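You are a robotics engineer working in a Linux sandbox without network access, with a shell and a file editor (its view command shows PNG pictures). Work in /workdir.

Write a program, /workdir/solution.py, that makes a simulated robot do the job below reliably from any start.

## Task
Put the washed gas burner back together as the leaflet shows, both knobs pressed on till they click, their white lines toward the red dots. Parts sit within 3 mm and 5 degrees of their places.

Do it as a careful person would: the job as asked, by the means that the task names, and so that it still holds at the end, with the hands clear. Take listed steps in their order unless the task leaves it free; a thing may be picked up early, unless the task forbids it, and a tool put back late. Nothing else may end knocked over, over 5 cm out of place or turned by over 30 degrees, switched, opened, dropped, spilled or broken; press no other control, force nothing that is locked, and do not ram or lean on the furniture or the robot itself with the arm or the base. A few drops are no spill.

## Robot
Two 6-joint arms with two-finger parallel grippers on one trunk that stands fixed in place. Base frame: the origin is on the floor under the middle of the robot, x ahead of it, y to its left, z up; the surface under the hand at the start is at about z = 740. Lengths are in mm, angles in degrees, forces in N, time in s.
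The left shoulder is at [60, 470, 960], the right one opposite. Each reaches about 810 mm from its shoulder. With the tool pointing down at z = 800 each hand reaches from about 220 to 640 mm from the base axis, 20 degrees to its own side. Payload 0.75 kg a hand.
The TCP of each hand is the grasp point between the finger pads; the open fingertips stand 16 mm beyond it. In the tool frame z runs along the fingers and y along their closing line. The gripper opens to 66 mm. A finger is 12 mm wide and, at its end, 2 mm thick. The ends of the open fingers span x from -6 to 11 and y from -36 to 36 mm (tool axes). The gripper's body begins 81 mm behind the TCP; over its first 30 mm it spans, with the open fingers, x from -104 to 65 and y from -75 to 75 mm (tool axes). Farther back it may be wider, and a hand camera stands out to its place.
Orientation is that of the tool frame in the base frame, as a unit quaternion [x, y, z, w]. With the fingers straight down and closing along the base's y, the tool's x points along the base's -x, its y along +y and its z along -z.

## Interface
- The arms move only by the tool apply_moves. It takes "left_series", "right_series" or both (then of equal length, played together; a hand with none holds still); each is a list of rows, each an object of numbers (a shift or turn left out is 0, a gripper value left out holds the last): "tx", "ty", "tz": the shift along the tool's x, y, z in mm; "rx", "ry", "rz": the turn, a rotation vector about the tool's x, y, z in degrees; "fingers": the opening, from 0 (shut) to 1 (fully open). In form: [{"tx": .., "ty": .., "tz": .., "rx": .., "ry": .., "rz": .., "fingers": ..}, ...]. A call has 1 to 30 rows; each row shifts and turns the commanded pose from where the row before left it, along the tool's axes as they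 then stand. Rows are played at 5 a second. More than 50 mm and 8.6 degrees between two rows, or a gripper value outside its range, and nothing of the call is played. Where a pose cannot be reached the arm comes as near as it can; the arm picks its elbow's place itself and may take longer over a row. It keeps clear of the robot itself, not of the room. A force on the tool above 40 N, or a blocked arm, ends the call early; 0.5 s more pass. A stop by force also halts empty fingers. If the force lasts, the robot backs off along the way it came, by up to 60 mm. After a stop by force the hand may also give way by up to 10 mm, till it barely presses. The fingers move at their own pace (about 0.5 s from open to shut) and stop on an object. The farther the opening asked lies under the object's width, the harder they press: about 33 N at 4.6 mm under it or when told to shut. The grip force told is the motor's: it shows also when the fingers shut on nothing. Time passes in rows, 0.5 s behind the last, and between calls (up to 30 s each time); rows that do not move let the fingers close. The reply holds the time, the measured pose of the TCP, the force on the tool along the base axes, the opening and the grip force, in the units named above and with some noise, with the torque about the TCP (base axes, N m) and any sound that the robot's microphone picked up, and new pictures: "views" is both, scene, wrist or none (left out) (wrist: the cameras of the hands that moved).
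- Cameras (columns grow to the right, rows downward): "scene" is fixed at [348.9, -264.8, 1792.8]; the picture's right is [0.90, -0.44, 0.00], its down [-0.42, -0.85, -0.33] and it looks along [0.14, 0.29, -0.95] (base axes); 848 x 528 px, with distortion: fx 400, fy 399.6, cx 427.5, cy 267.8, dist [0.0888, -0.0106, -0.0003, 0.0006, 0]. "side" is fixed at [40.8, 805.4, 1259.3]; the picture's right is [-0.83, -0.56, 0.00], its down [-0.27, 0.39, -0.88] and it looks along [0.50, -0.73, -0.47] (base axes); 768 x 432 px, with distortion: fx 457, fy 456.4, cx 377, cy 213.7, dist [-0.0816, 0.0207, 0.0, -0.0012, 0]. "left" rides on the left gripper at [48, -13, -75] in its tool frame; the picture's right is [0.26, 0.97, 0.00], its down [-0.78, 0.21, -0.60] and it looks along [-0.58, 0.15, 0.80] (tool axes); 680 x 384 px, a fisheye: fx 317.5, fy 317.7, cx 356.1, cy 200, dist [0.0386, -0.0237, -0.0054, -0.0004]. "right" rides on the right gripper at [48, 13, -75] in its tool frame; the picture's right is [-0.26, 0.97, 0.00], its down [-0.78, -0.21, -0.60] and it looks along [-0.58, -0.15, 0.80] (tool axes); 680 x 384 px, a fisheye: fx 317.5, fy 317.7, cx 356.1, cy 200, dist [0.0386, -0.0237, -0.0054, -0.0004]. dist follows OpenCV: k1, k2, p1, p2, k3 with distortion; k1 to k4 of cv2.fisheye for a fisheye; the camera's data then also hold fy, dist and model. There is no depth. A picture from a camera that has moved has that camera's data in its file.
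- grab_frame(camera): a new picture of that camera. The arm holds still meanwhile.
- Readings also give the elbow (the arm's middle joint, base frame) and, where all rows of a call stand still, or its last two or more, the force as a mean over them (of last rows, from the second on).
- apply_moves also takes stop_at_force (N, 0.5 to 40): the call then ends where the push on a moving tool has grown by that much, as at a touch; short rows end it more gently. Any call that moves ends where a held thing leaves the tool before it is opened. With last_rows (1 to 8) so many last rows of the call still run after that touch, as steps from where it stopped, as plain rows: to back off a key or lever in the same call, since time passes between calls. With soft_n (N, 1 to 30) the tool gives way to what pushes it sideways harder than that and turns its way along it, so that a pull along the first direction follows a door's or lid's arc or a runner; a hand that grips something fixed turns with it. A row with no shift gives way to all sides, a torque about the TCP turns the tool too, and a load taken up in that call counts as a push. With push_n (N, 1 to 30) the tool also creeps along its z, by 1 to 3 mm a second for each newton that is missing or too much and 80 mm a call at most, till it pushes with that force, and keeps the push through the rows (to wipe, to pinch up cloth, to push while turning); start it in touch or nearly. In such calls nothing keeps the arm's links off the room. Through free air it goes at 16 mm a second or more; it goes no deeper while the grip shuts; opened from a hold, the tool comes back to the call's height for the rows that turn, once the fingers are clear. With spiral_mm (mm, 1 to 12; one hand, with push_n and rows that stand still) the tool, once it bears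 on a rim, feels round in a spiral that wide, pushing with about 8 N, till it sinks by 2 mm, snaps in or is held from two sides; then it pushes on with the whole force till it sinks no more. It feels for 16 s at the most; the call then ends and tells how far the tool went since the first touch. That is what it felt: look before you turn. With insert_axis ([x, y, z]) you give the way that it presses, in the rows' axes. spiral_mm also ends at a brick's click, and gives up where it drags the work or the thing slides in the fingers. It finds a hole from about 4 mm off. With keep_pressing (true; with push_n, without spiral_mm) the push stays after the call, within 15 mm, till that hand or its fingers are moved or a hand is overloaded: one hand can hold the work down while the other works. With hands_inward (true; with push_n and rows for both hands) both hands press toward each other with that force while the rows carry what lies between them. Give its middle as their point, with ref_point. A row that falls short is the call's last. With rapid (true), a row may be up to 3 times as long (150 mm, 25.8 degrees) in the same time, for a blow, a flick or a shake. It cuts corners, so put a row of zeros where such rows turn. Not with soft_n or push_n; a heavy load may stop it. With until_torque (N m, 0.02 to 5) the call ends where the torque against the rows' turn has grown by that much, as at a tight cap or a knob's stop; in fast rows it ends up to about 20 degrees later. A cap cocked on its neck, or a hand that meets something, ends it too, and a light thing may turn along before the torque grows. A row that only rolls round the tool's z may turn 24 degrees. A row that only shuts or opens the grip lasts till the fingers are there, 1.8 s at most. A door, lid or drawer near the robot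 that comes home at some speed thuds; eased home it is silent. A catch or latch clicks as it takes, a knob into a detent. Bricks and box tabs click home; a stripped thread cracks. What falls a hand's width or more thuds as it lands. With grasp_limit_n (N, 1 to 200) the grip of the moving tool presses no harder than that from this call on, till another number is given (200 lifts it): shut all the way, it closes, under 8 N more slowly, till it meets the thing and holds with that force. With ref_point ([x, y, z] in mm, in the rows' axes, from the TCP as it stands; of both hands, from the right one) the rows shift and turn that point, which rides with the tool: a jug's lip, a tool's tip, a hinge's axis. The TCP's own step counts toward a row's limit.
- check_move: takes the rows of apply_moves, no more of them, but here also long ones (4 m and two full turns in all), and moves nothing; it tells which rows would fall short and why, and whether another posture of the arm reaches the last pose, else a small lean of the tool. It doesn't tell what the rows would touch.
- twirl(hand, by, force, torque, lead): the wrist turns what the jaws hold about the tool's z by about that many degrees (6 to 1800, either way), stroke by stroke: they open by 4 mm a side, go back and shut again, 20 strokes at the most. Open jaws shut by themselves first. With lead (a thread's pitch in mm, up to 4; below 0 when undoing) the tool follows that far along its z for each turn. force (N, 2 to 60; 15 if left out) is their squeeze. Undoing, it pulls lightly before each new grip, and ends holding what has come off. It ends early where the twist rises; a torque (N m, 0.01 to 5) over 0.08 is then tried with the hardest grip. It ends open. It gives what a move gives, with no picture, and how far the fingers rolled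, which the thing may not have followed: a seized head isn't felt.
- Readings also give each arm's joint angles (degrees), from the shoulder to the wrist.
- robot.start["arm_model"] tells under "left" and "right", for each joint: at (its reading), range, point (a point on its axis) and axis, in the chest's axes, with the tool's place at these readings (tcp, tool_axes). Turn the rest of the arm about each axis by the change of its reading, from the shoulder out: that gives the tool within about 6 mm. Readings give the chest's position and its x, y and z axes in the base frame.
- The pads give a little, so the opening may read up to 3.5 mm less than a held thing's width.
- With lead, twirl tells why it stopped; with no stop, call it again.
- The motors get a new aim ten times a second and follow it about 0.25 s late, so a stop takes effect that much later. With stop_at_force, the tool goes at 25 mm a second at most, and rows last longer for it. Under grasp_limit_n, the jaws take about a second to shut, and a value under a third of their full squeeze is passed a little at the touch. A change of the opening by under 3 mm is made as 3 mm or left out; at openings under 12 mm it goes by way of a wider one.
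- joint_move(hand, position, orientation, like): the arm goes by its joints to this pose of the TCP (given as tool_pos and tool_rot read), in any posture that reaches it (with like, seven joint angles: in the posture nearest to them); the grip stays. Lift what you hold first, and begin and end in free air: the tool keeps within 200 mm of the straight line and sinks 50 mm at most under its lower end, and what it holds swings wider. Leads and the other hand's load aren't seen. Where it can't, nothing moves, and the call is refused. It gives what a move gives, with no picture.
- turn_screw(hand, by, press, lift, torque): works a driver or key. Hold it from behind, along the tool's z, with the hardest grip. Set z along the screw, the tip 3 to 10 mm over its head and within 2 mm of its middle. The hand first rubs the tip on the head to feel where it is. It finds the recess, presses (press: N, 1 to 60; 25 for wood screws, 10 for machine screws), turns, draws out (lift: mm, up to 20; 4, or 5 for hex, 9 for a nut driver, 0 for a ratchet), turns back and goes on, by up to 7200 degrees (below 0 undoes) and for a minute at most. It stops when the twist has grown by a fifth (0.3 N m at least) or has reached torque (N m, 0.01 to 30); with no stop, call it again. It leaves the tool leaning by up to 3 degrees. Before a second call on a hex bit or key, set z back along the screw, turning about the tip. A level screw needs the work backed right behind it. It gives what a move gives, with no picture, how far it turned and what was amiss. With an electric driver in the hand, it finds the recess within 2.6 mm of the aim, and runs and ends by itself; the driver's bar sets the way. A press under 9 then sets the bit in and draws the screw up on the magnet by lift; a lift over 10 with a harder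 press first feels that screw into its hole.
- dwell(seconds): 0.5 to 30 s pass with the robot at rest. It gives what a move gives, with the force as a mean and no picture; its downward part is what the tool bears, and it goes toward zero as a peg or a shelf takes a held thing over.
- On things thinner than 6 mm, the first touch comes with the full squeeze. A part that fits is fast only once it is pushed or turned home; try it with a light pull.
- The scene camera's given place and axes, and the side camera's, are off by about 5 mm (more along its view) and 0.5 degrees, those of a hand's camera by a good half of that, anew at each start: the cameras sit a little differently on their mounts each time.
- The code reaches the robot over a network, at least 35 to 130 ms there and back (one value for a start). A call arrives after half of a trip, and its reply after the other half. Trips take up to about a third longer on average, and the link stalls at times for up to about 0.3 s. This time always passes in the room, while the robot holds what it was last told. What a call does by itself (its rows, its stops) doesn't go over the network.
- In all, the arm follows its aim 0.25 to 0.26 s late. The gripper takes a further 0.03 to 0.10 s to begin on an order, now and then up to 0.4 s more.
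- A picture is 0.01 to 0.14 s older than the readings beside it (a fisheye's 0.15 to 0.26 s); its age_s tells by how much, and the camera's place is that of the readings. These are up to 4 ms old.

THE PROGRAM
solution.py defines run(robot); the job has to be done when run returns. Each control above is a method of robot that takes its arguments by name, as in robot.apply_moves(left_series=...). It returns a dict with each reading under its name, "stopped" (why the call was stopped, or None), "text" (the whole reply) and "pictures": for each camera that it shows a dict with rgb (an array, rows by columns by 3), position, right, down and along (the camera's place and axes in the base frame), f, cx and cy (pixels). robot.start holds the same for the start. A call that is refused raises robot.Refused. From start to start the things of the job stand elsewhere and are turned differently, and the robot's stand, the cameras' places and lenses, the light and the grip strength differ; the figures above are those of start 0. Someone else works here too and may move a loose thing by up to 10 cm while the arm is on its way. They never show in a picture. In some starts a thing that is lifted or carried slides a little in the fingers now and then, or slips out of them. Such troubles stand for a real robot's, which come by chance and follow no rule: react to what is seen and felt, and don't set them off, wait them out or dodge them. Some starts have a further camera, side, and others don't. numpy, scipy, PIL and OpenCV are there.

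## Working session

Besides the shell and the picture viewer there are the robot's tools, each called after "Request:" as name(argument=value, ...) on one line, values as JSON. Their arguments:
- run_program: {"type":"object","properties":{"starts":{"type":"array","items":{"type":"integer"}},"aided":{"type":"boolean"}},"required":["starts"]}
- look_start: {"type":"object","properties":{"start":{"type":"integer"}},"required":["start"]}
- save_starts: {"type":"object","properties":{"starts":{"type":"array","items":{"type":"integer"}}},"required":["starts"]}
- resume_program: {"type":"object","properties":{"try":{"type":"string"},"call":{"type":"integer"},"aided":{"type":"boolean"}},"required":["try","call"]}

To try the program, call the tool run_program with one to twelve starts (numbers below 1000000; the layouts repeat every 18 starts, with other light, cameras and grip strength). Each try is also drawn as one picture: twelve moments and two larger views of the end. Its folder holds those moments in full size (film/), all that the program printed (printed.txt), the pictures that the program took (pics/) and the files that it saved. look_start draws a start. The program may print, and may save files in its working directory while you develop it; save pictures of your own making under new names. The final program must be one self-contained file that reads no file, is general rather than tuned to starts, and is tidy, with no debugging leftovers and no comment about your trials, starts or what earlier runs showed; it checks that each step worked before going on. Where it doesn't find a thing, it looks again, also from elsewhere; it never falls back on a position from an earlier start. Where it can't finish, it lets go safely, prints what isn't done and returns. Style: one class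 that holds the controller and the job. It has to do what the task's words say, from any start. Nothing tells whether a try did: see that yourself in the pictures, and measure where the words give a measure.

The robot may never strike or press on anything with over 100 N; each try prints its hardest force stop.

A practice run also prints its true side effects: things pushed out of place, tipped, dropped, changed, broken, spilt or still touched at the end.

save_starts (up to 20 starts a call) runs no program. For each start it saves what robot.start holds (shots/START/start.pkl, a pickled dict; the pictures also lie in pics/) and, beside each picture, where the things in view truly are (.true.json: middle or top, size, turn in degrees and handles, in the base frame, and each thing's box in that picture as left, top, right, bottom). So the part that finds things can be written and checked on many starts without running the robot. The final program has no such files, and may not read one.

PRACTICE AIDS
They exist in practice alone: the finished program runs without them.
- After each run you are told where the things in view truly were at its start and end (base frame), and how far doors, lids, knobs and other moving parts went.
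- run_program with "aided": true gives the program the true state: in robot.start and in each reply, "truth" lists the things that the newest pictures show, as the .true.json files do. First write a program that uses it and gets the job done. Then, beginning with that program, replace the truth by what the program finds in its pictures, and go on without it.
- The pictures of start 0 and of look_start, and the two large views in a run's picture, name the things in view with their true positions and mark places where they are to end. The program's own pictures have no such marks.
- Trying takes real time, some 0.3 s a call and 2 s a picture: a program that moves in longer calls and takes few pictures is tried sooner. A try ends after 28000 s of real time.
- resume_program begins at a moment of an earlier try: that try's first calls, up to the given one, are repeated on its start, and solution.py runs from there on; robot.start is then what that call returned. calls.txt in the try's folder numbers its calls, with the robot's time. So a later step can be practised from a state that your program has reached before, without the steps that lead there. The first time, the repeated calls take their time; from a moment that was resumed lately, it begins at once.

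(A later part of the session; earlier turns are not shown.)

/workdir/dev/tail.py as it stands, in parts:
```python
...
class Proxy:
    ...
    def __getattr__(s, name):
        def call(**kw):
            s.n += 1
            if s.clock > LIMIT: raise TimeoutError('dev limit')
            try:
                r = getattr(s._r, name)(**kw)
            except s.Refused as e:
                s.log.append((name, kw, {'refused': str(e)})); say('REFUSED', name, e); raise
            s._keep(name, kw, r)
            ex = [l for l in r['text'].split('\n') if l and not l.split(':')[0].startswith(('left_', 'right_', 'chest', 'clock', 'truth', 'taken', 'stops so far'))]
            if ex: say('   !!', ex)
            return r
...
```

```bash
cd /workdir && cat dev/n; grep -c "joints allow" runs/020_start1*/notes.txt | head -3; sed -i "s/('left_', 'right_', 'chest'/('left_', 'right_', 'left joints allow', 'right joints allow', 'chest'/" dev/tail.py; for f in runs/021*/notes.txt; do sed -i -E "s/\"(left|right) joints allow a turn about the tool's z of: \[[^]]*\]\",? ?//; /!! \[\]/d" $f; done; dev/n 021_start184 645 1400 | grep -v creep | cut -c1-200 | head -230
```

```text
#!/bin/bash
# dev/n RUN [from to]
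d=$(ls -d /workdir/runs/${1} /workdir/runs/${1}_* 2>/dev/null | tail -1); grep -v "^ *File\|^    [a-z~^]\| move \|!! \['stops so far[^']*'\]" $d/notes.txt | awk -v a=${2:-0} -v b=${3:-99999} '$1>=a && $1<=b' | sed 's/  */ /g' | cut -c1-170
runs/020_start1/notes.txt:0
runs/020_start10/notes.txt:0
runs/020_start11/notes.txt:0
 645 1048 held 0.53 0.53 192 [ 0.38 -0.54 0.38 0.43 0.45 0.28] opening 19.10
 645 1048 MOVE pan prong _put left 2.87 153 38.00 q [-54.66 10.69 87.28 -13.09 36.59 41.5 ]
 648 1062 base left 0.53 43 [-0.13 0.17 -0.11 0.03 0.02 -0.01]
 648 1062 held 0.66 0.66 137 [-0.49 0.19 0.4 -0.07 -0.2 -0.02] opening 19.10
 655 1069 inserted 0 [0. 0.] [ 0.28 -2.49 17.45 -0.12 0.34 0.07] False
 657 1070 base left 0.56 43 [-0.17 -0.01 0.03 -0. 0.02 -0.01]
 657 1070 held 0.71 0.71 139 [-0.46 0.04 -0.1 0.11 0.09 -0.09] opening 19.10
 664 1077 inserted 1 [0. 0.] [-1.01 -2.42 17.69 0.18 0.17 -0.44] False
 666 1078 base left 0.51 47 [-0.1 -0.01 0.01 0. 0.01 -0.01]
 666 1078 held 0.72 0.72 140 [-0.24 -0.08 -0.13 -0.01 0.18 -0.05] opening 19.10
 675 1086 inserted 2 [0.5 0. ] [-0.27 -2.98 17.21 -0.59 0.05 -0.34] False
 677 1088 base left 0.45 51 [-0.09 0.03 -0.01 0.01 0.01 -0. ]
 677 1088 held 0.72 0.72 134 [-0.04 -0.01 -0.35 0.12 0.01 0.04] opening 19.10
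 686 1096 inserted 3 [0. 1.] [-0.62 -1.78 17.2 -0.67 -0.04 -0.22] False
 688 1098 base left 0.40 48 [ 0.11 0.03 -0.04 0.01 -0.01 0.01]
 688 1098 held 0.74 0.74 133 [-0.09 0.01 -0.14 0.05 0.06 -0. ] opening 19.10
 697 1106 inserted 4 [0.25 1.25] [ 0.16 -1.82 16.89 -0.22 -0.01 -0.15] False
 699 1107 base left 0.48 46 [ 0.04 0.03 -0.02 0.01 -0. 0.01]
 699 1107 held 0.72 0.72 137 [-0.04 -0.16 -0.24 -0.01 0.01 0.05] opening 19.10
 707 1114 inserted 5 [1.5 0.25] [ 2.07 -2.16 16.76 0.1 0.24 0.5 ] False
 709 1116 base left 0.52 48 [-0.07 0.15 -0.04 0.02 0.01 -0. ]
 709 1116 held 0.77 0.77 133 [ 0.03 0.15 -0.39 0.23 -0.07 0.03] opening 19.10
 720 1126 inserted 6 [ 2. -1.5] [ 1.02 -5.08 16.41 -1.18 -0.39 -0.02] False
 722 1127 base left 0.37 52 [ 0.01 0.03 -0.02 0.01 0. 0. ]
 722 1127 held 0.75 0.75 132 [-0.13 -0.03 0.13 -0.05 0.11 0.01] opening 19.10
 732 1136 inserted 7 [-1.25 2.5 ] [ 2.43 1.38 16.51 -0.76 -0.05 0.27] False
 734 1138 base left 0.50 46 [-0.14 0.01 0.04 -0. 0.02 -0.01]
 734 1138 held 0.74 0.74 136 [ 0.01 -0.06 -0.16 0.03 0.01 0. ] opening 19.10
 741 1145 inserted 8 [-1.25 2.25] [ 0.64 2.16 16.52 0.26 0.02 -0.16] False
 743 1146 base left 0.57 46 [ 0.07 0. 0.01 -0. -0. 0.01]
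 743 1146 held 0.74 0.74 140 [ 0.01 0.06 -0. 0.02 -0.03 0.03] opening 19.10
 751 1154 inserted 9 [ 0.5 -3.25] [-1.49 -5.43 16.18 -0.22 0.05 0.37] False
 752 1155 SETBACK the pan prong does not go in
 752 1155 MOVE pan prong _put left 6.75 153 38.00 q [ -25.17 28.7 90.91 -28.09 27.2 -139.9 ]
 754 1158 base left 0.51 47 [-0.08 0.1 -0.05 0.02 0.01 -0.01]
 754 1158 held 0.74 0.74 140 [-0.1 -0.02 0.23 -0.06 0.09 -0.03] opening 19.10
 764 1167 inserted 0 [0. 0.] [ 0.63 -3.31 16.47 -1.17 -0.21 0.18] False
 766 1168 base left 0.41 51 [ 0.03 0.03 -0.02 0.01 -0. 0.01]
 766 1168 held 0.76 0.76 131 [-0.02 0.09 -0.15 0.57 0.08 0.27] opening 19.10
 776 1178 inserted 1 [-1. 1.25] [ 0.78 -0.77 16.25 -0.77 0.08 -0.24] False
 778 1179 base left 0.44 50 [-0.16 0.07 -0. 0.01 0.02 -0.02]
 778 1179 held 0.75 0.75 133 [ 0.04 0.05 -0.23 0.12 -0.05 0.06] opening 19.10
 788 1188 inserted 2 [ 1.5 -1.5] [-0.16 -4.28 15.97 -0.41 -0.06 -0.27] False
 790 1190 base left 0.34 47 [ 0.06 0.01 0.01 -0. -0. 0.01]
 790 1190 held 0.74 0.74 137 [ 0. -0.07 -0.06 -0.01 -0.01 0.03] opening 19.10
 799 1198 inserted 3 [ 2. -0.5] [ 2.6 -2.07 15.88 -0.42 -0.12 0.36] False
 801 1199 base left 0.30 46 [-0.05 0.03 0.01 0. 0.01 -0. ]
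 801 1199 held 0.76 0.76 133 [ 0.01 -0.06 -0.07 -0. -0.02 -0.01] opening 19.10
 811 1208 inserted 4 [ 2.25 -1.75] [ 1.87 -5.29 15.69 -0.87 0.24 0.42] False
 813 1209 base left 0.38 53 [-0.08 0.03 0.02 0. 0.01 0. ]
 813 1209 held 0.73 0.73 124 [-0.01 0.04 -0.26 0.19 -0.01 0.1 ] opening 19.10
 822 1218 inserted 5 [-2.5 2.5] [ 0.35 2.84 15.21 -0.2 -0.01 -0.39] False
 824 1219 base left 0.48 50 [-0.02 0.11 -0.05 0.02 -0. -0.01]
 824 1219 held 0.74 0.74 136 [-0.15 -0.2 0.25 0.37 0.07 0.36] opening 19.10
 833 1227 inserted 6 [0.75 2. ] [ 2.24 -0.69 16.05 -0.39 0.22 0.03] False
 835 1229 base left 0.36 55 [-0. -0.02 0.06 -0.01 0.01 0.01]
 835 1229 held 0.74 0.74 129 [-0.01 -0.08 0.03 -0.05 0.01 0.05] opening 19.10
 845 1238 inserted 7 [-2.25 -0.25] [-0.67 -3.08 16.01 -0.56 -0.01 0.31] False
 847 1239 base left 0.30 50 [-0.03 0.01 0.04 -0. 0.01 -0. ]
 847 1239 held 0.74 0.74 131 [ 0.02 -0.05 -0.07 0.01 -0.03 0.01] opening 19.10
 856 1247 inserted 8 [ 1.75 -3.25] [-0.32 -4.2 15.92 -0.37 0.03 -0.09] False
 858 1249 base left 0.29 51 [ 0.02 -0.04 0.05 -0.01 0. 0. ]
 858 1249 held 0.75 0.75 131 [-0.03 -0.1 0.12 -0.11 0.03 -0.04] opening 19.10
 874 1263 inserted 9 [ 2.75 -3.5 ] [-0.73 -5.23 -2.23 -0.3 0.18 -0.29] False
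 875 1263 base left 0.72 61 [-0.27 0.11 0.05 -0. 0.02 -0.05]
 875 1263 held 0.16 0.64 94 [-0.9 -2.39 3.51 -1.03 1.09 1.6 ] opening 19.10
 875 1263 sits 2.63 [-1.62 -7.6 1.31] 1.84 1.31
 876 1265 SETBACK the pan prong does not go in
 876 1265 MOVE pan prong _put left 11.20 153 38.00 q [ -23.86 28.44 92.23 -32.39 26. -134.4 ]
 878 1268 base left 0.76 62 [-0.11 0.32 -0.15 0.05 0.01 -0.02]
 878 1268 held 0.70 0.83 143 [-0.05 -5.79 0.13 -3.59 -0.05 -1.49] opening 19.10
 891 1280 inserted 0 [0. 0.] [-1.46 -1.39 1.79 0.23 0.42 -0.08] False
 892 1280 base left 0.71 59 [ 0.07 0.05 -0. 0. -0.01 -0. ]
 892 1280 held 0.77 0.77 87 [-0.05 -0.3 -0.26 0.82 0.08 0.57] opening 19.10
 892 1280 sits 1.95 [-1.38 -1.45 1.42] 1.19 0.47
 896 1284 base left 0.80 71 [-0.2 0.15 -0.05 0.02 0.03 -0.01]
 896 1284 placed pan prong 0.62 0.62 63 [-0.32 0.1 -0.01 -0.67 -1.76 0.46]
 896 1284 sits 0.35 [-0.32 0.1 -0.01] 1.88 0.46
 896 1284 checkpoint 9
 902 1301 tray 1.00 152 [0.22 0.93]
 902 1301 measure pan prong 0.93 103 [ 609.53 -172.9 743. ] -88.99 2.47 [ 0.95 0.95 -0.03]
 902 1301 MOVE pan prong _pick right 14.99 61 35.00 q [ 29.03 29.11 82.49 6.41 42.49 -17.2 ]
 905 1311 measure pan prong 0.86 91 [ 609.19 -172.86 743.29] -86.16 2.23 [-0.34 0.04 0.3 ]
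 917 1322 closed 9.00 8.70
 928 1331 held 0.96 0.96 83 [-0.8 -0.18 -0.12 -0.29 0.53 0.06] opening 8.60
 928 1331 MOVE pan prong _pass left 10.32 174 75.00 q [ 33.22 -15.54 115.78 -0.19 79.41 3.1 ]
 932 1348 held 0.98 0.98 83 [-0.34 -0.39 -0.14 -0.22 -0.14 -0.24] opening 8.60
 936 1358 measure pan prong 0.47 139 [ 353.97 34.04 1038.42] 173.59 45.90 [-2.3 0.83 1.81]
 945 1367 closed 19.50 20
 953 1386 held 0.55 0.70 168 [ 0.16 -0.04 0.2 -0.84 0.96 -2.28] opening 19.50
 953 1386 MOVE pan prong _put left 4.49 174 75.00 q [ -46.68 27.34 53.72 -27.39 84.8 -135. ]
 955 1393 base left 0.96 70 [ 0.17 -0.07 0.21 -0.04 0. 0.03]
 955 1393 held 0.66 0.77 136 [-1.14 -3.4 0.15 -1.69 0.27 -0.83] opening 19.50
 963 1400 inserted 0 [0. 0.] [-1.11 0. 16.33 0.18 0.12 -0.25] False
 965 1402 base left 0.96 70 [ 0.11 -0.09 0.07 -0.02 -0. -0. ]
 965 1402 held 0.81 0.81 137 [-0.16 -0.62 0.16 -0.11 0.01 -0.13] opening 19.50
 973 1409 inserted 1 [-1.25 -0.5 ] [-0.71 1.83 16.95 0.36 0.19 -0.24] False
 975 1410 base left 0.93 74 [ 0.06 0.13 0.07 -0.01 0.01 0.01]
 975 1410 held 0.79 0.79 132 [-0.07 -0.37 0.1 -0.05 -0.02 -0.06] opening 19.50
 984 1419 inserted 2 [0.75 1.25] [-0.79 -2.81 15.38 -0. 0.68 -0.12] False
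 986 1420 base left 0.93 71 [ 0.05 0.14 -0.1 0.02 -0.01 -0.02]
 986 1420 held 0.81 0.81 134 [-0.02 -0.18 0.12 0.07 -0.04 -0.08] opening 19.50
 996 1429 inserted 3 [-0.5 0.75] [ 0.24 0.37 17.46 -0.06 1.52 -0.4 ] False
 998 1430 base left 0.96 71 [ 0.08 -0.02 0.05 -0.01 -0. 0.01]
 998 1430 held 0.75 0.75 137 [-0.01 -0.19 0.02 -0.07 -0.02 -0.08] opening 19.50
1009 1440 inserted 4 [-0.25 1.5 ] [ 1.71 0.15 17.22 0.08 0.95 -0.18] False
1011 1442 base left 0.91 70 [ 0.06 -0.13 0.17 -0.04 0.01 0.01]
1011 1442 held 0.78 0.78 138 [ 0.1 -0.25 0.03 -0.11 -0.19 -0.13] opening 19.50
1021 1451 inserted 5 [0. 1.5] [-0.37 -1.07 16.87 0.55 0.79 -0.43] False
1023 1452 base left 0.97 71 [ 0.25 0.01 0.1 -0.02 -0.01 0.04]
1023 1452 held 0.81 0.81 134 [-0.02 -0.09 0.02 0. -0. -0.09] opening 19.50
1032 1460 inserted 6 [-0.5 -2.5] [-1.21 2.67 17.4 -0.65 0.87 -0.1 ] False
1034 1462 base left 0.97 78 [ 0.07 0.08 -0.06 0.01 -0.01 -0.01]
1034 1462 held 0.77 0.77 135 [-0.02 -0.04 0.01 0.02 0.01 -0.04] opening 19.50
1043 1470 inserted 7 [1. 2.5] [ 0.98 -2.15 17.17 0.04 0.5 -0.27] False
1045 1472 base left 0.96 68 [ 0.13 -0.09 0.08 -0.02 -0. 0.01]
1045 1472 held 0.79 0.79 135 [ 0.02 -0.01 0.03 0.05 -0.03 -0.07] opening 19.50
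1056 1482 inserted 8 [3. 2.5] [-1.2 -3.73 15.56 0.1 0.66 -0.3 ] False
1058 1483 base left 0.89 75 [ 0.15 -0.05 0.02 -0.01 -0.01 0.01]
1058 1483 held 0.81 0.81 125 [ 0.13 -0.01 0.04 0.02 -0.18 0.02] opening 19.50
1068 1492 inserted 9 [ 2.75 -0.5 ] [-2.21 -1.26 17.1 0.01 0.9 -0.29] False
1069 1493 SETBACK the pan prong does not go in
1069 1493 MOVE pan prong _put left 8.86 174 75.00 q [-14.65 50.91 73.8 -66.39 104.2 -48. ]
1071 1496 base left 0.94 70 [ 0. 0.02 0.03 -0.01 0. -0.01]
1071 1496 held 0.76 0.76 135 [-0.01 0.03 -0.01 0.02 0.01 -0.05] opening 19.50
1080 1504 inserted 0 [0. 0.] [-0.83 0.37 17.08 0.21 0.78 -0.27] False
1082 1506 base left 0.92 78 [-0.15 0.08 -0.05 0.01 0.01 -0.02]
1082 1506 held 0.82 0.82 130 [ 0.01 0.03 0.01 0.04 -0.01 -0.06] opening 19.50
1091 1514 inserted 1 [0.5 0.75] [ 0.18 -1.12 17.23 -0.37 0.63 0.02] False
1093 1515 base left 0.94 71 [ 0.08 0.09 -0.06 0.01 -0.01 -0.01]
1093 1515 held 0.77 0.77 136 [-0.01 0.03 -0. 0.02 0.01 -0.06] opening 19.50
1103 1524 inserted 2 [-1.5 -0.5] [ 1.45 1.66 17.5 0.1 0.46 -0.48] False
1105 1526 base left 0.94 71 [ 0.03 0.03 0.04 -0.01 0. -0. ]
1105 1526 held 0.77 0.77 137 [-0.04 0.01 -0.02 0.01 0.04 -0.09] opening 19.50
1114 1534 inserted 3 [-0.75 0.25] [ 1.04 -0.16 17.28 0.16 0.42 0.26] False
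1116 1535 base left 0.97 71 [-0.17 0.01 -0.03 0.01 0.01 -0.02]
1116 1535 held 0.75 0.75 138 [ 0. 0.04 0.01 0.04 -0. -0.07] opening 19.50
1126 1544 inserted 4 [2.5 1. ] [-1.12 -3.78 15.72 0.3 0.22 0.06] False
1128 1546 base left 0.93 69 [ 0.02 0.12 -0.03 0.01 -0. -0.01]
1128 1546 held 0.77 0.77 137 [ 0.02 0.09 0.05 0.13 -0.02 -0.07] opening 19.50
1137 1554 inserted 5 [-1.5 -2. ] [-0.72 2.8 17.5 0.05 0.59 -0.07] False
1139 1555 base left 0.92 77 [-0.12 0.03 -0.02 0. 0.01 -0.03]
1139 1555 held 0.75 0.75 134 [-0.01 0. 0.02 0.02 0.01 -0.03] opening 19.50
1149 1564 inserted 6 [2.25 0. ] [-1.54 -1.42 17.15 0.04 0.4 -0.26] False
1151 1566 base left 0.92 76 [ 0.11 0.19 -0.01 0.01 -0. 0.02]
1151 1566 held 0.79 0.79 127 [-0.01 -0.08 -0. -0.06 -0. -0.05] opening 19.50
1160 1574 inserted 7 [1.25 2.5 ] [ 2. -2.25 17.51 -0.33 1.04 0.03] False
1162 1575 base left 0.94 70 [ 0.16 0.12 -0.06 0.01 -0.02 0.02]
1162 1575 held 0.76 0.76 134 [ 0. 0.12 0.02 0.13 0.01 -0.01] opening 19.50
1172 1584 inserted 8 [-3.5 -2. ] [ 0.6 4.61 17.51 0.33 0.82 -0.1 ] False
1174 1586 base left 0.95 91 [-0.14 0.08 -0.05 0.02 0.01 -0.01]
1174 1586 held 0.68 0.68 149 [-0.01 0.04 0.02 0.05 -0. -0.03] opening 19.50
1184 1595 inserted 9 [-3.25 -2. ] [-0.01 3.18 17.36 0.05 0.5 -0.32] False
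1185 1596 SETBACK the pan prong does not go in
1185 1596 MOVE pan prong _pass right 11.17 147 120.00 q [-33.55 -15.12 116.13 0.43 79.07 -3.7 ]
1188 1609 held 0.77 0.77 171 [ 0.06 0.15 -0.04 0.08 -0.05 0.13] opening 19.50
1192 1619 measure pan prong 0.81 52 [ 374.31 -49.5 1077.22] -70.55 80.36 [ 3.55 -0.69 0.26]
1203 1630 closed 8.60 8.70
1211 1648 held 0.07 0.65 43 [ 0.71 0.33 1.11 -1.16 7.29 0.1 ] opening 8.60
1211 1648 MOVE pan prong _pass left 5.45 4 0.00 q [ 33.27 -15.27 116.1 0.08 79.28 3.3 ]
1213 1653 held 0.60 0.97 35 [ 0.81 -0.15 0.39 0.79 -6.81 0.11] opening 8.60
1217 1662 measure pan prong 1.00 104 [ 358.35 -45.77 1082.44] -127.16 87.62 [-1.86 1.47 1.77]
1240 1682 closed 8.60 8.70
1248 1698 held 0.61 0.84 76 [ 3.2 0.33 -0.77 -0.55 1.25 0.73] opening 8.60
1248 1698 MOVE pan prong _put left 0.00 4 0.00 q [-35.78 24. 89.23 -98.88 70.52 -40.7 ]
1251 1707 base left 0.99 100 [-0.15 -0. -0.17 0.01 0.01 0. ]
1251 1707 held 0.98 0.98 41 [ 0.2 0.14 0.27 0.12 -0.21 -0.29] opening 8.60
1257 1713 inserted 0 [0. 0.] [ 0.14 -0.7 19.79 0.14 -0.32 -0.02] False
1259 1715 base left 0.97 106 [ 0.04 -0.28 0.05 -0.04 -0.01 0.01]
1259 1715 held 0.94 0.94 49 [ 0.12 -0.04 0.22 -0.01 -0.15 -0.08] opening 8.60
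1266 1721 inserted 1 [-1.25 0.25] [ 0.58 0.59 19.77 0.04 0.08 0.01] False
1268 1722 base left 0.98 105 [-0.3 -0.09 -0.15 -0.01 0.03 0.01]
1268 1722 held 1.00 1.00 52 [-0.1 -0.03 -0.02 -0.11 0.29 0.03] opening 8.60
1280 1733 inserted 2 [ 1.25 -1. ] [-0.46 -0.48 4.92 0.12 -1.77 0.24] False
1281 1733 base left 0.99 119 [ 0.29 -0.1 -0.03 -0.01 -0.03 0.04]
1281 1733 held 1.00 1.00 22 [ 0.46 -0.21 -0.06 -0.25 -0.44 -0.1 ] opening 8.60
1281 1733 sits 5.16 [ 0.16 -0.44 4.76] 2.23 0.14
1285 1738 base left 0.98 97 [ 0.36 0.17 0.1 0.01 -0.05 0.03]
1285 1738 placed pan prong 0.88 0.88 69 [-0.07 -0.29 -0. 0.15 -1.83 0.12]
1285 1738 sits 0.33 [-0.07 -0.29 -0. ] 1.84 0.12
1285 1738 checkpoint 10
1287 1743 tray 0.93 195 [-15.51 -0.85]
1287 1743 measure knob 1.00 65 [447.2 417.3 743.57] 95.70 0.02 [-0.43 -0.35 -0.09]
1287 1743 measure knob 0.85 66 [464.93 471.14 742.79] -0.90 0.15 [-0.49 -0.09 -0.23]
1287 1743 MOVE knob _pick left 0.89 117 0.00 q [-8.8 34.44 82.99 1.8 84.67 10.3 ]
1289 1749 measure knob 0.73 95 [447.24 417.23 743.37] 96.31 0.07 [ 0.04 -0.06 -0.2 ]
1299 1759 closed 28.50 30.50
1301 1760 held 0.74 0.97 60 [ 0.89 -0.84 -2.79 -3.13 -3.28 0.02] opening 28.50
1301 1760 MOVE knob _put left 1.40 117 0.00 q [ -5.97 23.95 109.51 -1.59 49.39 -57.4 ]
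1304 1770 base left 0.98 111 [-0.02 0.18 0.2 0.03 -0.01 0.01]
1304 1770 held 0.89 0.89 82 [-0.25 0.18 -0.46 0.1 -0.27 -0.01] opening 28.50
1325 1788 inserted 0 [0. 0.] [ 3.85 -4.08 -1.94 -0.97 -0.44 0.14] False
1327 1790 base left 0.99 104 [ 0.33 -0.06 0.48 0.04 -0.05 -0.03]
1327 1790 held 0.57 0.78 86 [-1.31 1.37 2.76 0.58 0.97 -0.03] opening 28.50
1336 1798 inserted 1 [0. 0.] [-0.06 0.12 10.67 0.05 -0.14 -0.03] False
1338 1799 base left 0.92 104 [ 0.71 -0.6 0.56 0. -0.09 -0.1 ]
1338 1799 held 0.74 0.74 86 [-0.02 -0.02 0.14 -0.25 -0.12 0.02] opening 28.50
1356 1815 inserted 2 [ 0.75 -1. ] [ 1.8 -2.14 0.67 -0.43 -0.52 -0.17] False
1358 1816 base left 0.99 104 [ 0.16 0.08 0.2 0.01 -0.02 -0. ]
1358 1816 held 0.73 0.88 82 [ 3.23 -0.88 -0.37 -4.65 -6.1 -0.3 ] opening 28.50
1366 1824 inserted 3 [-1. -1.] [-0.03 -1.28 10.78 0.65 0.43 0.12] False
1368 1826 base left 0.98 117 [ 0. -0.15 0.08 -0.01 -0. -0.01]
1368 1826 held 0.82 0.82 82 [ 0.08 0.11 -0.23 -0.17 -0.29 0. ] opening 28.50
1368 1826 MOVE knob _set_down left 5.26 117 0.00 q [-52.2 50.84 47.32 -4.4 96.49 -6.5 ]
1371 1835 held 0.45 1.00 84 [-3.65 1.3 -2.91 3.75 4.52 0.07] opening 28.50
1381 1846 tray 1.00 216 [16.26 -0.92]
1381 1846 measure knob 1.00 66 [492.84 380.87 743.93] -1.14 0.07 [ 0.64 -0.15 -0.12]
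1381 1846 measure knob 0.82 33 [465.99 470.52 742.61] 0.05 0.13 [ 1.07 -0.62 -0.19]
1381 1846 TRUTH [486.0, 386.0, 756.0] tilt 0 yaw -105.00 est [492.83 380.88 755.93] 0.07 [-0. 0. 1.]
1381 1846 MOVE knob _pick left 0.88 117 0.00 q [-15.37 42.61 67.82 6.21 90.21 23.3 ]
1383 1850 measure knob 0.97 95 [492.3 380.99 743.32] -15.79 0.19 [-0.54 0.11 -0.61]
1393 1860 closed 28.50 30.50
1395 1861 held 0.98 0.98 81 [ 0.49 -0.4 -0.71 -0.35 -0.6 -0. ] opening 28.50
1395 1861 MOVE knob _put left 1.09 117 0.00 q [-10.53 31.16 96.26 -1.81 54.89 50.6 ]
1398 1870 base left 0.98 112 [-0.02 -0.02 0.14 0.01 -0.01 -0.01]
1398 1870 held 0.38 0.86 81 [ 0.48 -0.23 -3.87 -0.84 -2.5 0.05] opening 28.50
```

```bash
cd /workdir && cat dev/p; cat dev/x; cat dev/replay.py; cat src/c_vision.py
```

```text
#!/bin/bash
# dev/p RUN n1 n2 ... : tile raw pictures of those calls (nearest later grab) into v/f.png; Z=zoom C=cols
cd /workdir/dev; python - "$@" <<'P'
import sys,os
from replay import *
L=runlog(sys.argv[1]); ims=[]; z=float(os.environ.get('Z',1))
for a in sys.argv[2:]:
    n=int(a)
    while not L[n][2].get('pictures'): n+=1
    r=thawpics(L[n][2]); im=list(r['pictures'].values())[0]['rgb']
    im=(255*(im/255.)**0.7).astype(np.uint8); im=cv2.resize(im,(int(680*z),int(384*z)),interpolation=cv2.INTER_CUBIC)
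    cv2.putText(im,str(n),(4,14),0,0.5,(255,255,0),1); ims.append(im)
save('f',tile(ims,int(os.environ.get('C',2))))
P
#!/bin/bash
cd /workdir/dev; { echo "from replay import *"; cat; } > /workdir/dev/_x.py; python _x.py "$@"
from lib import *
import lib
def rlog(name):
    L=runlog(name)
    return L
def thawpics(r):
    r=dict(r); r['pictures']={c:{k:(cv2.imdecode(v,cv2.IMREAD_UNCHANGED) if k=='rgb' and v.ndim<3 else v) for k,v in p.items()} for c,p in (r.get('pictures') or {}).items()}
    return r
class Done(Exception): pass
class Mock:
    class Refused(Exception): pass
    def __init__(s,L,n=0,stop=None):
        s.L=L; s.n=n; s.start=thawpics(L[0][2]); s.stop=stop or len(L)-1; s.sent=[]
    def __getattr__(s,name):
        def call(**kw):
            if s.n>=s.stop: raise Done('end of log')
            s.n+=1; n,k,r=s.L[s.n]
            if n!=name: raise Done(f'diverged at {s.n}: {name} vs {n}')
            if 'refused' in r: raise s.Refused(r['refused'])
            return thawpics(r)
        return call
KINDS = dict(BOWL=BOWL, TUBE=TUBE, HEAD=HEAD, RING=RING, CROWN=CROWN, CAP=CAP, PRONG=PRONG, KNOB=KNOB)
def thaw(b):
    import io
    class U(pickle.Unpickler):
        def persistent_load(s, n): return KINDS[n]
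    return U(io.BytesIO(b)).load()
def rundir(name): return f'/workdir/runs/{name}' if os.path.isdir(f'/workdir/runs/{name}') else sorted(glob.glob(f'/workdir/runs/{name}*'))[-1]
def job(name,check=None,stop=None,verbose=True):
    L=runlog(name); M=Mock(L,stop=stop)
    lib.say=(lambda *a: print(M.n,*[('%.2f'%x if isinstance(x,float) else x) for x in a])) if verbose else (lambda *a:None)
    lib.checkpoint=lambda *a:None
    if check is None: return BurnerJob(M),M
    n,b=pickle.load(open(rundir(name)+'/check.pkl','rb'))[check]
    J=BurnerJob.__new__(BurnerJob); J.__dict__.update(thaw(b)); J.robot=M; M.n=n
    return J,M
def commands(L):
    """True commanded joints after each call, from the rows."""
    cmd={h:None for h in SHOULDERS}; out=[]
    rd=lambda r,h: np.array(r[h+'_joint angles'])[[0,1,3,4,5,6]]*JOINT_SIGNS[h]
    for h in cmd: cmd[h]=forward(h,rd(L[0][2],h))
    for i,(n,k,r) in enumerate(L):
        if 'refused' in r: continue
        if n=='joint_move':
            T=shift(k['position']); T[:3,:3]=Rotation.from_quat(k['orientation']).as_matrix(); cmd[k['hand']]=T
            out.append((i,k['hand'],backward(k['hand'],T)[None],rd(r,k['hand']),r))
        if n=='apply_moves':
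            for h in cmd:
                if h+'_series' in k:
                    Q=[backward(h,cmd[h])]
                    for row in k[h+'_series']:
                        cmd[h]=cmd[h]@twist([row.get(a,0) for a in ROW]); Q.append(backward(h,cmd[h]))
                    out.append((i,h,np.array(Q),rd(r,h),r))
    return out
FITS=[]
_fit=lib.fit
def spy(M):
    def f(picture,shape,expected,cov,start=None,others=(),reaches=(5,3,2,1.5),**k):
        r=_fit(picture,shape,expected,cov,start,others,reaches,**k); FITS.append((M.n,picture,shape,expected,r)); return r
    lib.fit=f
def sheet(calls,z=1,crop=None,cols=2,name='f',gamma=0.7,expected=True):
    ims=[]
    for n in calls:
        F=[f for f in FITS if f[0]==n]
        if not F: continue
        im=show(F[0][1],[f[4] for f in F],z,gamma)
        if expected:
            for f in F: overlay(im,f[1],f[2],f[3],z,(255,255,0))
        if crop: im=im[crop[1]*z:crop[3]*z,crop[0]*z:crop[2]*z].copy()
        cv2.putText(im,str(n),(4,14),0,0.5,(255,255,255),1); ims.append(im)
    save(name,tile(ims,cols))
def resumed(name,stop=None,verbose=True):
    """Job as it stood at the start of a resumed try."""
    import re,base64,zlib
    src=open(rundir(name)+'/solution.py').read(); L=runlog(name)
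    m=re.search(r"b64decode\(b'([^']*)'",src)
    if not m:
        J,M=job(name,stop=stop,verbose=verbose); spy(M); return J,M
    n=int(re.search(r'robot.n = (\d+)',src).group(1)); L=[L[0]]*n+L
    M=Mock(L,n,stop)
    lib.say=(lambda *a: print(M.n,*[('%.2f'%x if isinstance(x,float) else x) for x in a])) if verbose else (lambda *a:None)
    lib.checkpoint=lambda *a:None
    J=BurnerJob.__new__(BurnerJob); J.__dict__.update(thaw(zlib.decompress(base64.b64decode(m.group(1))))); J.robot=M; spy(M)
    return J,M
def play(f,*a):
    try: f(*a)
    except (Done,Setback) as e: print('ended:',repr(e))
def replay_body(run,stop=None):
    import re
    J,M=resumed(run,stop)
    src=open(rundir(run)+'/solution.py').read()
    body=src[src.index('job.robot = robot; robot.n'):].split('\n',1)[1]
    import textwrap
    g=dict(vars(lib)); g.update(job=J,robot=M,say=lib.say,checkpoint=lambda *a:None)
    play(exec,textwrap.dedent(body),g)
    return J,M
def fromcheck(run,check,stop,verbose=False):
    J,M=job(run,check,stop=stop,verbose=verbose); spy(M)
    play(J._assemble)
    return J,M
# ----------------------------------------------------------------------------------------- vision

BLUR = 0.4         # pixels by which all edges of a thing may seem to lie too far in or out
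ROUGHNESS = 0.25   # mm by which a shape may differ from its thing; nearby, that is many pixels


def camera_pose(shot):
    pose = shift(shot['position'])
    left, _, right = np.linalg.svd(np.array([shot['right'], shot['down'], shot['along']]).T)
    pose[:3, :3] = left @ right
    return pose


def develop(shot, pose):
    """A picture ready for measuring, with its colours balanced and the camera's pose."""
    rgb = shot['rgb'].astype(np.float32)
    plain = rgb[(rgb.min(2) > 25) & (rgb.max(2) < 245)][::7]
    rgb /= np.median(plain / plain.mean(1, keepdims=True), 0)
    rgb = cv2.GaussianBlur(rgb, (0, 0), 0.6)
    free = np.zeros(rgb.shape[:2], np.uint8)
    free[4:-4, 4:-4] = 1
    fisheye = shot.get('model') == 'fisheye'
    if fisheye:
        rows, columns = np.indices(free.shape)
        free[np.hypot(columns - shot['cx'], rows - shot['cy']) > shot['f']] = 0
    return Record(rgb=rgb, tones=tones(rgb), free=free, pose=pose, fisheye=fisheye,
                  focal=np.array([shot['f'], shot.get('fy', shot['f'])]),
                  centre=np.array([shot['cx'], shot['cy']]),
                  bend=[float(k) for k in shot.get('dist', np.zeros(5))])


def tones(rgb):
    """For each look, a measure that is high on things of that look."""
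    red, green, blue = np.moveaxis(rgb, -1, 0)
    total = np.maximum(red + green + blue, 0) + 45
    brass = 3 * (0.6 * red + 0.4 * green - blue) / total
    dark = -np.log(total + 30) - np.minimum(brass, 0.35)
    steel = -3 * np.minimum(brass, 0.4)
    return dict(dark=dark, white=-dark, brass=brass, steel=steel, cream=-0.7 * steel - 0.7 * dark,
                red=4 * (red - green) / total)


def project(picture, points):
    """The pixels of points that are given in the camera's axes."""
    x, y, z = np.moveaxis(points, -1, 0)
    k = picture.bend
    if picture.fisheye:
        radius = np.sqrt(x * x + y * y) + 1e-9
        angle = np.arctan2(radius, z)
        s = angle * angle
        scale = angle * (1 + s * (k[0] + s * (k[1] + s * (k[2] + s * k[3])))) / radius
        u, v = x * scale, y * scale
    else:
        z = np.maximum(z, 1)
        x, y = x / z, y / z
        s = np.minimum(x * x + y * y, 2.5)
        scale = 1 + s * (k[0] + s * (k[1] + s * k[4]))
        u = x * scale + 2 * k[2] * x * y + k[3] * (s + 2 * x * x)
        v = y * scale + 2 * k[3] * x * y + k[2] * (s + 2 * y * y)
    return np.stack([u, v], -1) * picture.focal + picture.centre


def pixel(image, uv):
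    column, row = np.moveaxis((uv + 0.5).astype(np.int32), -1, 0)
    return image[np.clip(row, 0, image.shape[0] - 1), np.clip(column, 0, image.shape[1] - 1)]


def mask_fingers(picture, mount, opening):
    """Takes what the fingers cover out of a hand's picture."""
    covered = np.zeros_like(picture.free)
    levels = np.union1d(FINGER[:, 0], np.arange(-70, 16, 14))
    sections = np.array([np.interp(levels, FINGER[:, 0], column) for column in FINGER.T]).T
    for side, k, part in product((1, -1), range(len(levels) - 1), range(4)):
        corners = [(x, side * (opening / 2 + y0 + (y1 - y0) * share / 4), z)
                   for z, x0, x1, y0, y1 in sections[k:k + 2]
                   for x, share in product((x0, x1), (part, part + 1))]
        uv = project(picture, apply(np.linalg.inv(mount), np.array(corners)))
        cv2.fillConvexPoly(covered, cv2.convexHull(np.round(uv).astype(np.int32)), 1)
    picture.free[cv2.dilate(covered, np.ones((7, 7), np.uint8)) > 0] = 0


def without(picture, points):
    """A copy of a picture with that taken out which these closely set points cover."""
    local, free = apply(np.linalg.inv(picture.pose), points), picture.free.copy()
    local = local[local[:, 2] > 20]
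    radii = 3.5 * picture.focal[0] / np.linalg.norm(local, axis=1) + 1.5
    for (u, v), radius in zip(project(picture, local), radii):
        cv2.circle(free, (round(u), round(v)), int(radius), 0, -1)
    return Record(**{**vars(picture), 'free': free})


def hides(mesh, eye, points, slack=0.0):
    """Which of the points the mesh hides from the eye."""
    corners, rays = mesh.points - eye, points - eye
    middle = corners.mean(0)
    radius = np.linalg.norm(corners - middle, axis=1).max()
    near = np.linalg.norm(np.cross(unit(rays), middle), axis=1) < radius
    if near.any():
        depth = np.sum(mesh.normals * corners[mesh.quads[:, 0]], 1)
        quads, rays = corners[mesh.quads[depth < 0]], rays[near]
        walls = np.cross(quads, np.roll(quads, -1, 1))
        hit = rays @ mesh.normals[depth < 0].T < depth[depth < 0] - slack
        for k in range(4):
            hit &= rays @ walls[:, k].T <= 0
        near[near] = hit.any(1)
    return near


def outline(picture, shape, pose, spacing=3.0, others=()):
    """Points on the outline of a shape at a pose, with the way outward at each of them.

    The others are pairs of a shape and its pose. Points that they hide are left out, and so are
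    those that have something of the same look behind them.
    """
    eye, step = between(pose, picture.pose)[:3, 3], spacing / picture.focal[0]
    found = []
    for index, mesh in enumerate(shape):
        if mesh.look:
            front = np.sum(mesh.normals * (eye - mesh.points[mesh.quads[:, 0]]), 1) > 0
            edges = mesh.edges[front[mesh.edges[:, 2]] != front[mesh.edges[:, 3]]]
            a, b = mesh.points[np.where(front[edges[:, 2:3]], edges[:, :2], edges[:, 1::-1]).T]
            lengths = np.linalg.norm(unit(a - eye) - unit(b - eye), axis=1)
            ends = np.cumsum(lengths)
            along = np.arange(step / 2, lengths.sum(), step)
            k = np.minimum(np.searchsorted(ends, along), len(ends) - 1)
            points = b[k] + (a - b)[k] * ((ends[k] - along) / lengths[k])[:, None]
            found.append((points, unit(np.cross((b - a)[k], eye - points)), np.full(len(k), index)))
    points, outward, meshes = map(np.concatenate, zip(*found))
    looks = np.array([str(mesh.look) for mesh in shape])[meshes]
    grain = np.linalg.norm(points - eye, axis=1)[:, None] / picture.focal[0]
    keep = np.ones(len(points), bool)
    for things, at, margins in [(shape, pose, (1.2,)), *((*other, (1.2, 5)) for other in others)]:
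        into = between(at, pose)
        own_eye = apply(into, eye[None])[0]
        for mesh, margin in product(things, margins):
            alike = (looks == mesh.look)[:, None]
            if margin < 2 or alike.any():
                rays = apply(into, points + outward * grain * margin) - own_eye
                keep &= ~hides(mesh, own_eye, own_eye + rays * np.where(alike, 3, 1), 0.3)
    return Record(points=points[keep], outward=outward[keep], meshes=meshes[keep],
                  looks=looks[keep])


def subset(samples, keep):
    return Record(**{name: values[keep] for name, values in vars(samples).items()})


def contrast(picture, samples, poses, probe):
    """How each outline point stands out at each of many poses, from -1 to 1; NaN where unseen."""
    views = between(picture.pose, poses)
    inner, outer = (project(picture, apply(views, samples.points + way * samples.outward))
                    for way in (-probe, probe))
    result = np.zeros(inner.shape[:2], np.float32)
    for look in set(samples.looks):
        own, tone = samples.looks == look, picture.tones[look]
        result[:, own] = pixel(tone, inner[:, own]) - pixel(tone, outer[:, own])
    seen = pixel(picture.free, inner) & pixel(picture.free, outer)
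    return np.where(seen, np.clip(result / 0.35, -1, 1), np.nan)


def agreement(contrasts):
    """The mean contrast of an outline, lowered where much of it is unseen."""
    seen = np.isfinite(contrasts).sum(1)
    return np.nansum(contrasts, 1) / (0.7 * seen + 0.3 * contrasts.shape[1] + 1e-9)


def nearest_edges(picture, uv, normals, looks, reach):
    """How far along each normal the fitting edge lies, in pixels, and how strong it is."""
    offsets = np.arange(-reach - 3, reach + 3.01, 0.25)
    lines = (uv[:, None] + normals[:, None] * offsets[:, None]).astype(np.float32)
    across = (normals[:, None, ::-1] * (0.8, -0.8)).astype(np.float32)
    rgb = sum(cv2.remap(picture.rgb, lines + k * across, None, cv2.INTER_CUBIC)
              for k in (-1, 0, 1)) / 3
    tone, offsets = tones(rgb), offsets[10:-10]

    def at(values, k):
        return values[:, 10 + k:values.shape[1] - 10 + k]

    def drop(look):
        return at(tone[look], -5) - at(tone[look], 5)

    slope = np.linalg.norm(at(rgb, -3) - at(rgb, 3), axis=2)
    slope /= 0.577 * rgb.sum(2).mean(1, keepdims=True) + 25
    behind, inside = at(tone['brass'], 7), np.maximum(at(tone['brass'], -5), at(tone['brass'], -10))
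    gates = dict(dark=0.25 + 0.75 * ramp(drop('dark'), -0.03, 0.08),
                 brass=ramp(behind, 0.65, 0.35) * (0.3 + 0.7 * ramp(inside - behind, 0, 0.2)),
                 red=ramp(drop('red'), 0, 0.16), white=ramp(drop('white'), 0, 0.2),
                 cream=0.1 + 0.9 * ramp(drop('cream') + drop('white'), -0.05, 0.15),
                 steel=0.5 + 0.5 * ramp(drop('steel'), -0.06, 0.18))
    gate = sum(values * (looks == look)[:, None] for look, values in gates.items())
    merit = np.sqrt(np.minimum(slope, 0.35)) * gate * np.exp(-0.5 * (offsets / reach) ** 2)
    merit = merit[:, 1:-1] * (slope[:, 1:-1] >= slope[:, :-2]) * (slope[:, 1:-1] > slope[:, 2:])
    i, j = np.arange(len(uv)), merit.argmax(1) + 1
    before, peak, after = slope[i, j - 1], slope[i, j], slope[i, j + 1]
    fine = np.clip(0.5 * (before - after) / (before - 2 * peak + after - 1e-9), -1, 1)
    return offsets[j] + 0.25 * fine, peak * gate[i, j] * (merit.max(1) > 0)


def flow(picture, pose, points):
    """The pixels of a thing's points, and how they move with each component of a twist."""
    poses = between(picture.pose, pose) @ twist(1e-2 * np.vstack([np.zeros(6), np.eye(6)]))
    uv = project(picture, apply(poses, points))
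    return uv[0], np.moveaxis(uv[1:] - uv[0], 0, -1) / 1e-2


def fit(picture, shape, expected, cov, start=None, others=(), reaches=(5, 3, 2, 1.5)):
    """The pose that best agrees both with the picture and with what was expected.

    Blur may swell or shrink the whole outline, so that counts for nothing. The quality is the
    share of the visible outline that lies on an edge.
    """
    pose, prior = expected if start is None else start, np.linalg.inv(cov)
    for reach in reaches:
        samples = outline(picture, shape, pose, others=others)
        uv, motion = flow(picture, pose, samples.points)
        keep = pixel(picture.free, uv) > 0
        if keep.sum() < 8:
            return Record(pose=expected, cov=cov, quality=0.0, count=0)
        samples, uv, motion = subset(samples, keep), uv[keep], motion[keep]
        sight = samples.points - between(pose, picture.pose)[:3, 3]
        tangents = unit((motion[..., :3] @ np.cross(sight, samples.outward)[..., None])[..., 0])
        normals = tangents[:, ::-1] * (1, -1)
        rates = (normals[:, None] @ motion)[:, 0]
        way = np.sign(np.sum(rates[:, :3] * samples.outward, 1))[:, None]
        coarse = np.hypot(1, ROUGHNESS * picture.focal[0] / np.linalg.norm(sight, axis=1))[:, None]
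        normals, rates = normals * way * coarse, rates * way / coarse
        offsets, strength = nearest_edges(picture, uv, normals, samples.looks, reach)
        misses, away = offsets, untwist(between(expected, pose))
        for _ in range(6):
            weights = ramp(strength, 0.03, 0.15) / (1 + (misses / (0.3 * reach)) ** 2) ** 2
            swell = weights / (weights.sum() + BLUR ** -2)
            weighted = (rates - swell @ rates) * weights[:, None]
            info = weighted.T @ rates
            step = np.linalg.solve(info + prior, weighted.T @ offsets - prior @ away)
            misses = offsets - rates @ step
            misses -= swell @ misses
        pose = pose @ twist(step)
    good = (np.abs(misses) < 1) & (strength > 0.05)
    return Record(pose=pose, cov=np.linalg.inv(info + prior), quality=good.mean(), count=len(good),
                  uv=uv + normals * (rates @ step)[:, None], good=good,  #D
                  info=info, pull=rates.T @ (weights * misses))


def match_marks(picture, shape, expected, cov, start, others=()):
    """Moves a pose so that each separate mark of the shape lands on its match nearby."""
    pose, prior = start, np.linalg.inv(cov)
    for span in (14, 7):
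        samples = outline(picture, shape, pose, 2, others)
        uv, motion = flow(picture, pose, samples.points)
        normals = 1.5 * unit((motion[..., :3] @ samples.outward[..., None])[..., 0])
        moves = np.array(list(product(range(-span, span + 1), repeat=2)))
        marks = []
        for mesh in set(samples.meshes):
            own = (samples.meshes == mesh) & (pixel(picture.free, uv) > 0)
            if own.sum() >= 8 and np.linalg.norm(normals[own].mean(0)) < 0.5:
                tone, moved = picture.tones[shape[mesh].look], uv[own] + moves[:, None]
                steps = pixel(tone, moved - normals[own]) - pixel(tone, moved + normals[own])
                merit = np.clip(steps, -0.3, 0.3).mean(1)
                if merit.max() > 0.08:
                    marks.append(np.r_[samples.points[own].mean(0), moves[merit.argmax()]])
        if len(marks) < 2:
            break
        centres, moves = np.hsplit(np.array(marks), [3])
        seen = flow(picture, pose, centres)[0] + moves
        for scale in (10, 8, 6, 4, 3, 2, 2):
            uv, motion = flow(picture, pose, centres)
            rates = motion.reshape(-1, 6)
            weights = np.repeat(1 / (1 + np.sum((seen - uv) ** 2, 1) / scale ** 2), 2)
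            pull = rates.T @ (weights * (seen - uv).ravel()) - prior @ untwist(between(expected, pose))
            pose = pose @ twist(np.linalg.solve(rates.T @ (rates * weights[:, None]) + prior, pull))
    return pose


def scan(picture, shape, stances, centre, extent, step, count=4):
    """The best places for a shape within a rectangle, as pairs of agreement and pose.

    A stance is the shape's pose at x = y = 0, which gives its height and how it is turned.
    """
    axes = (np.arange(c - e, c + e + 1, step) for c, e in zip(centre, extent))
    spots = np.stack(np.meshgrid(*axes, [stances[0][2, 3]]), -1).reshape(-1, 3)
    uv = project(picture, apply(np.linalg.inv(picture.pose), spots))
    spots = spots[np.all((uv > -30) & (uv < np.array(picture.free.shape[::-1]) + 30), 1)]
    cells = np.round(unit(spots - picture.pose[:3, 3]) / 0.2) @ (1, 100, 0)
    size = np.ptp(np.vstack([mesh.points for mesh in shape]), axis=0).max()
    found = []
    for cell, stance in product(np.unique(cells), stances):
        poses = shift(spots[cells == cell] * (1, 1, 0)) @ stance
        middle = shift(*spots[cells == cell].mean(0)[:2], 0) @ stance
        grain = np.linalg.norm((middle - picture.pose)[:3, 3]) / picture.focal[0]
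        samples = outline(picture, shape, middle, max(1.5, size / grain / 80))
        probe = max(0.8 * step, 1.2 * grain)
        for used, kept in ((11, max(40, len(poses) // 12)), (90, 12)):
            some = subset(samples, np.s_[::len(samples.points) // used + 1])
            merit = agreement(contrast(picture, some, poses, probe))
            best = np.argsort(-merit)[:kept]
            poses = poses[best]
        found += zip(merit[best], poses)
    places = []
    for merit, pose in sorted(found, key=lambda place: -place[0])[:400]:
        if all(np.linalg.norm((pose - other)[:2, 3]) > 0.4 * size for _, other in places):
            places.append((merit, pose))
    return places[:count]


def hunt(picture, shape, expected, cov, others=(), tries=3):
    """Like fit, for a thing that may be far off: starts from the best of many poses drawn by cov."""
    random = np.random.default_rng(0)
    draws = random.multivariate_normal(np.zeros(6), cov, 3000)
    samples = outline(picture, shape, expected, 2, others)
    samples = subset(samples, np.s_[::len(samples.points) // 150 + 1])
    size = np.ptp(shape[0].points, axis=0).max()
    for share, kept in ((0.35, 60), (0.15, 60), (0, tries)):
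        merit = agreement(contrast(picture, samples, expected @ twist(draws), 0.5 + share * size / 8))
        draws = draws[np.argsort(-merit)[:kept]]
        if share:
            draws = np.repeat(draws, 25, 0) + share * random.multivariate_normal(np.zeros(6), cov, 25 * kept)
    results = [fit(picture, shape, expected, cov, start, others)
               for start in [expected, *(expected @ twist(draws))]]
    return max(results, key=lambda result: result.quality * result.count ** 0.25)


def read_line(picture, pose, others):
    """By how much a knob is turned from a pose, going by its white line; None if none shows."""
    poses = pose @ turn('z', np.arange(0, 360, 2))
    merits = agreement(contrast(picture, outline(picture, KNOB_LINE, pose, 1), poses, 1))
    if merits.max() < 0.5:
        return None
    cov = spread([1, 1, 0.1, 0.1, 0.1, 10])
    line = fit(picture, KNOB_LINE, poses[merits.argmax()], cov, None, others, (3, 2, 1.5))
    return heading(between(pose, line.pose)) if line.quality > 0.5 else None
```

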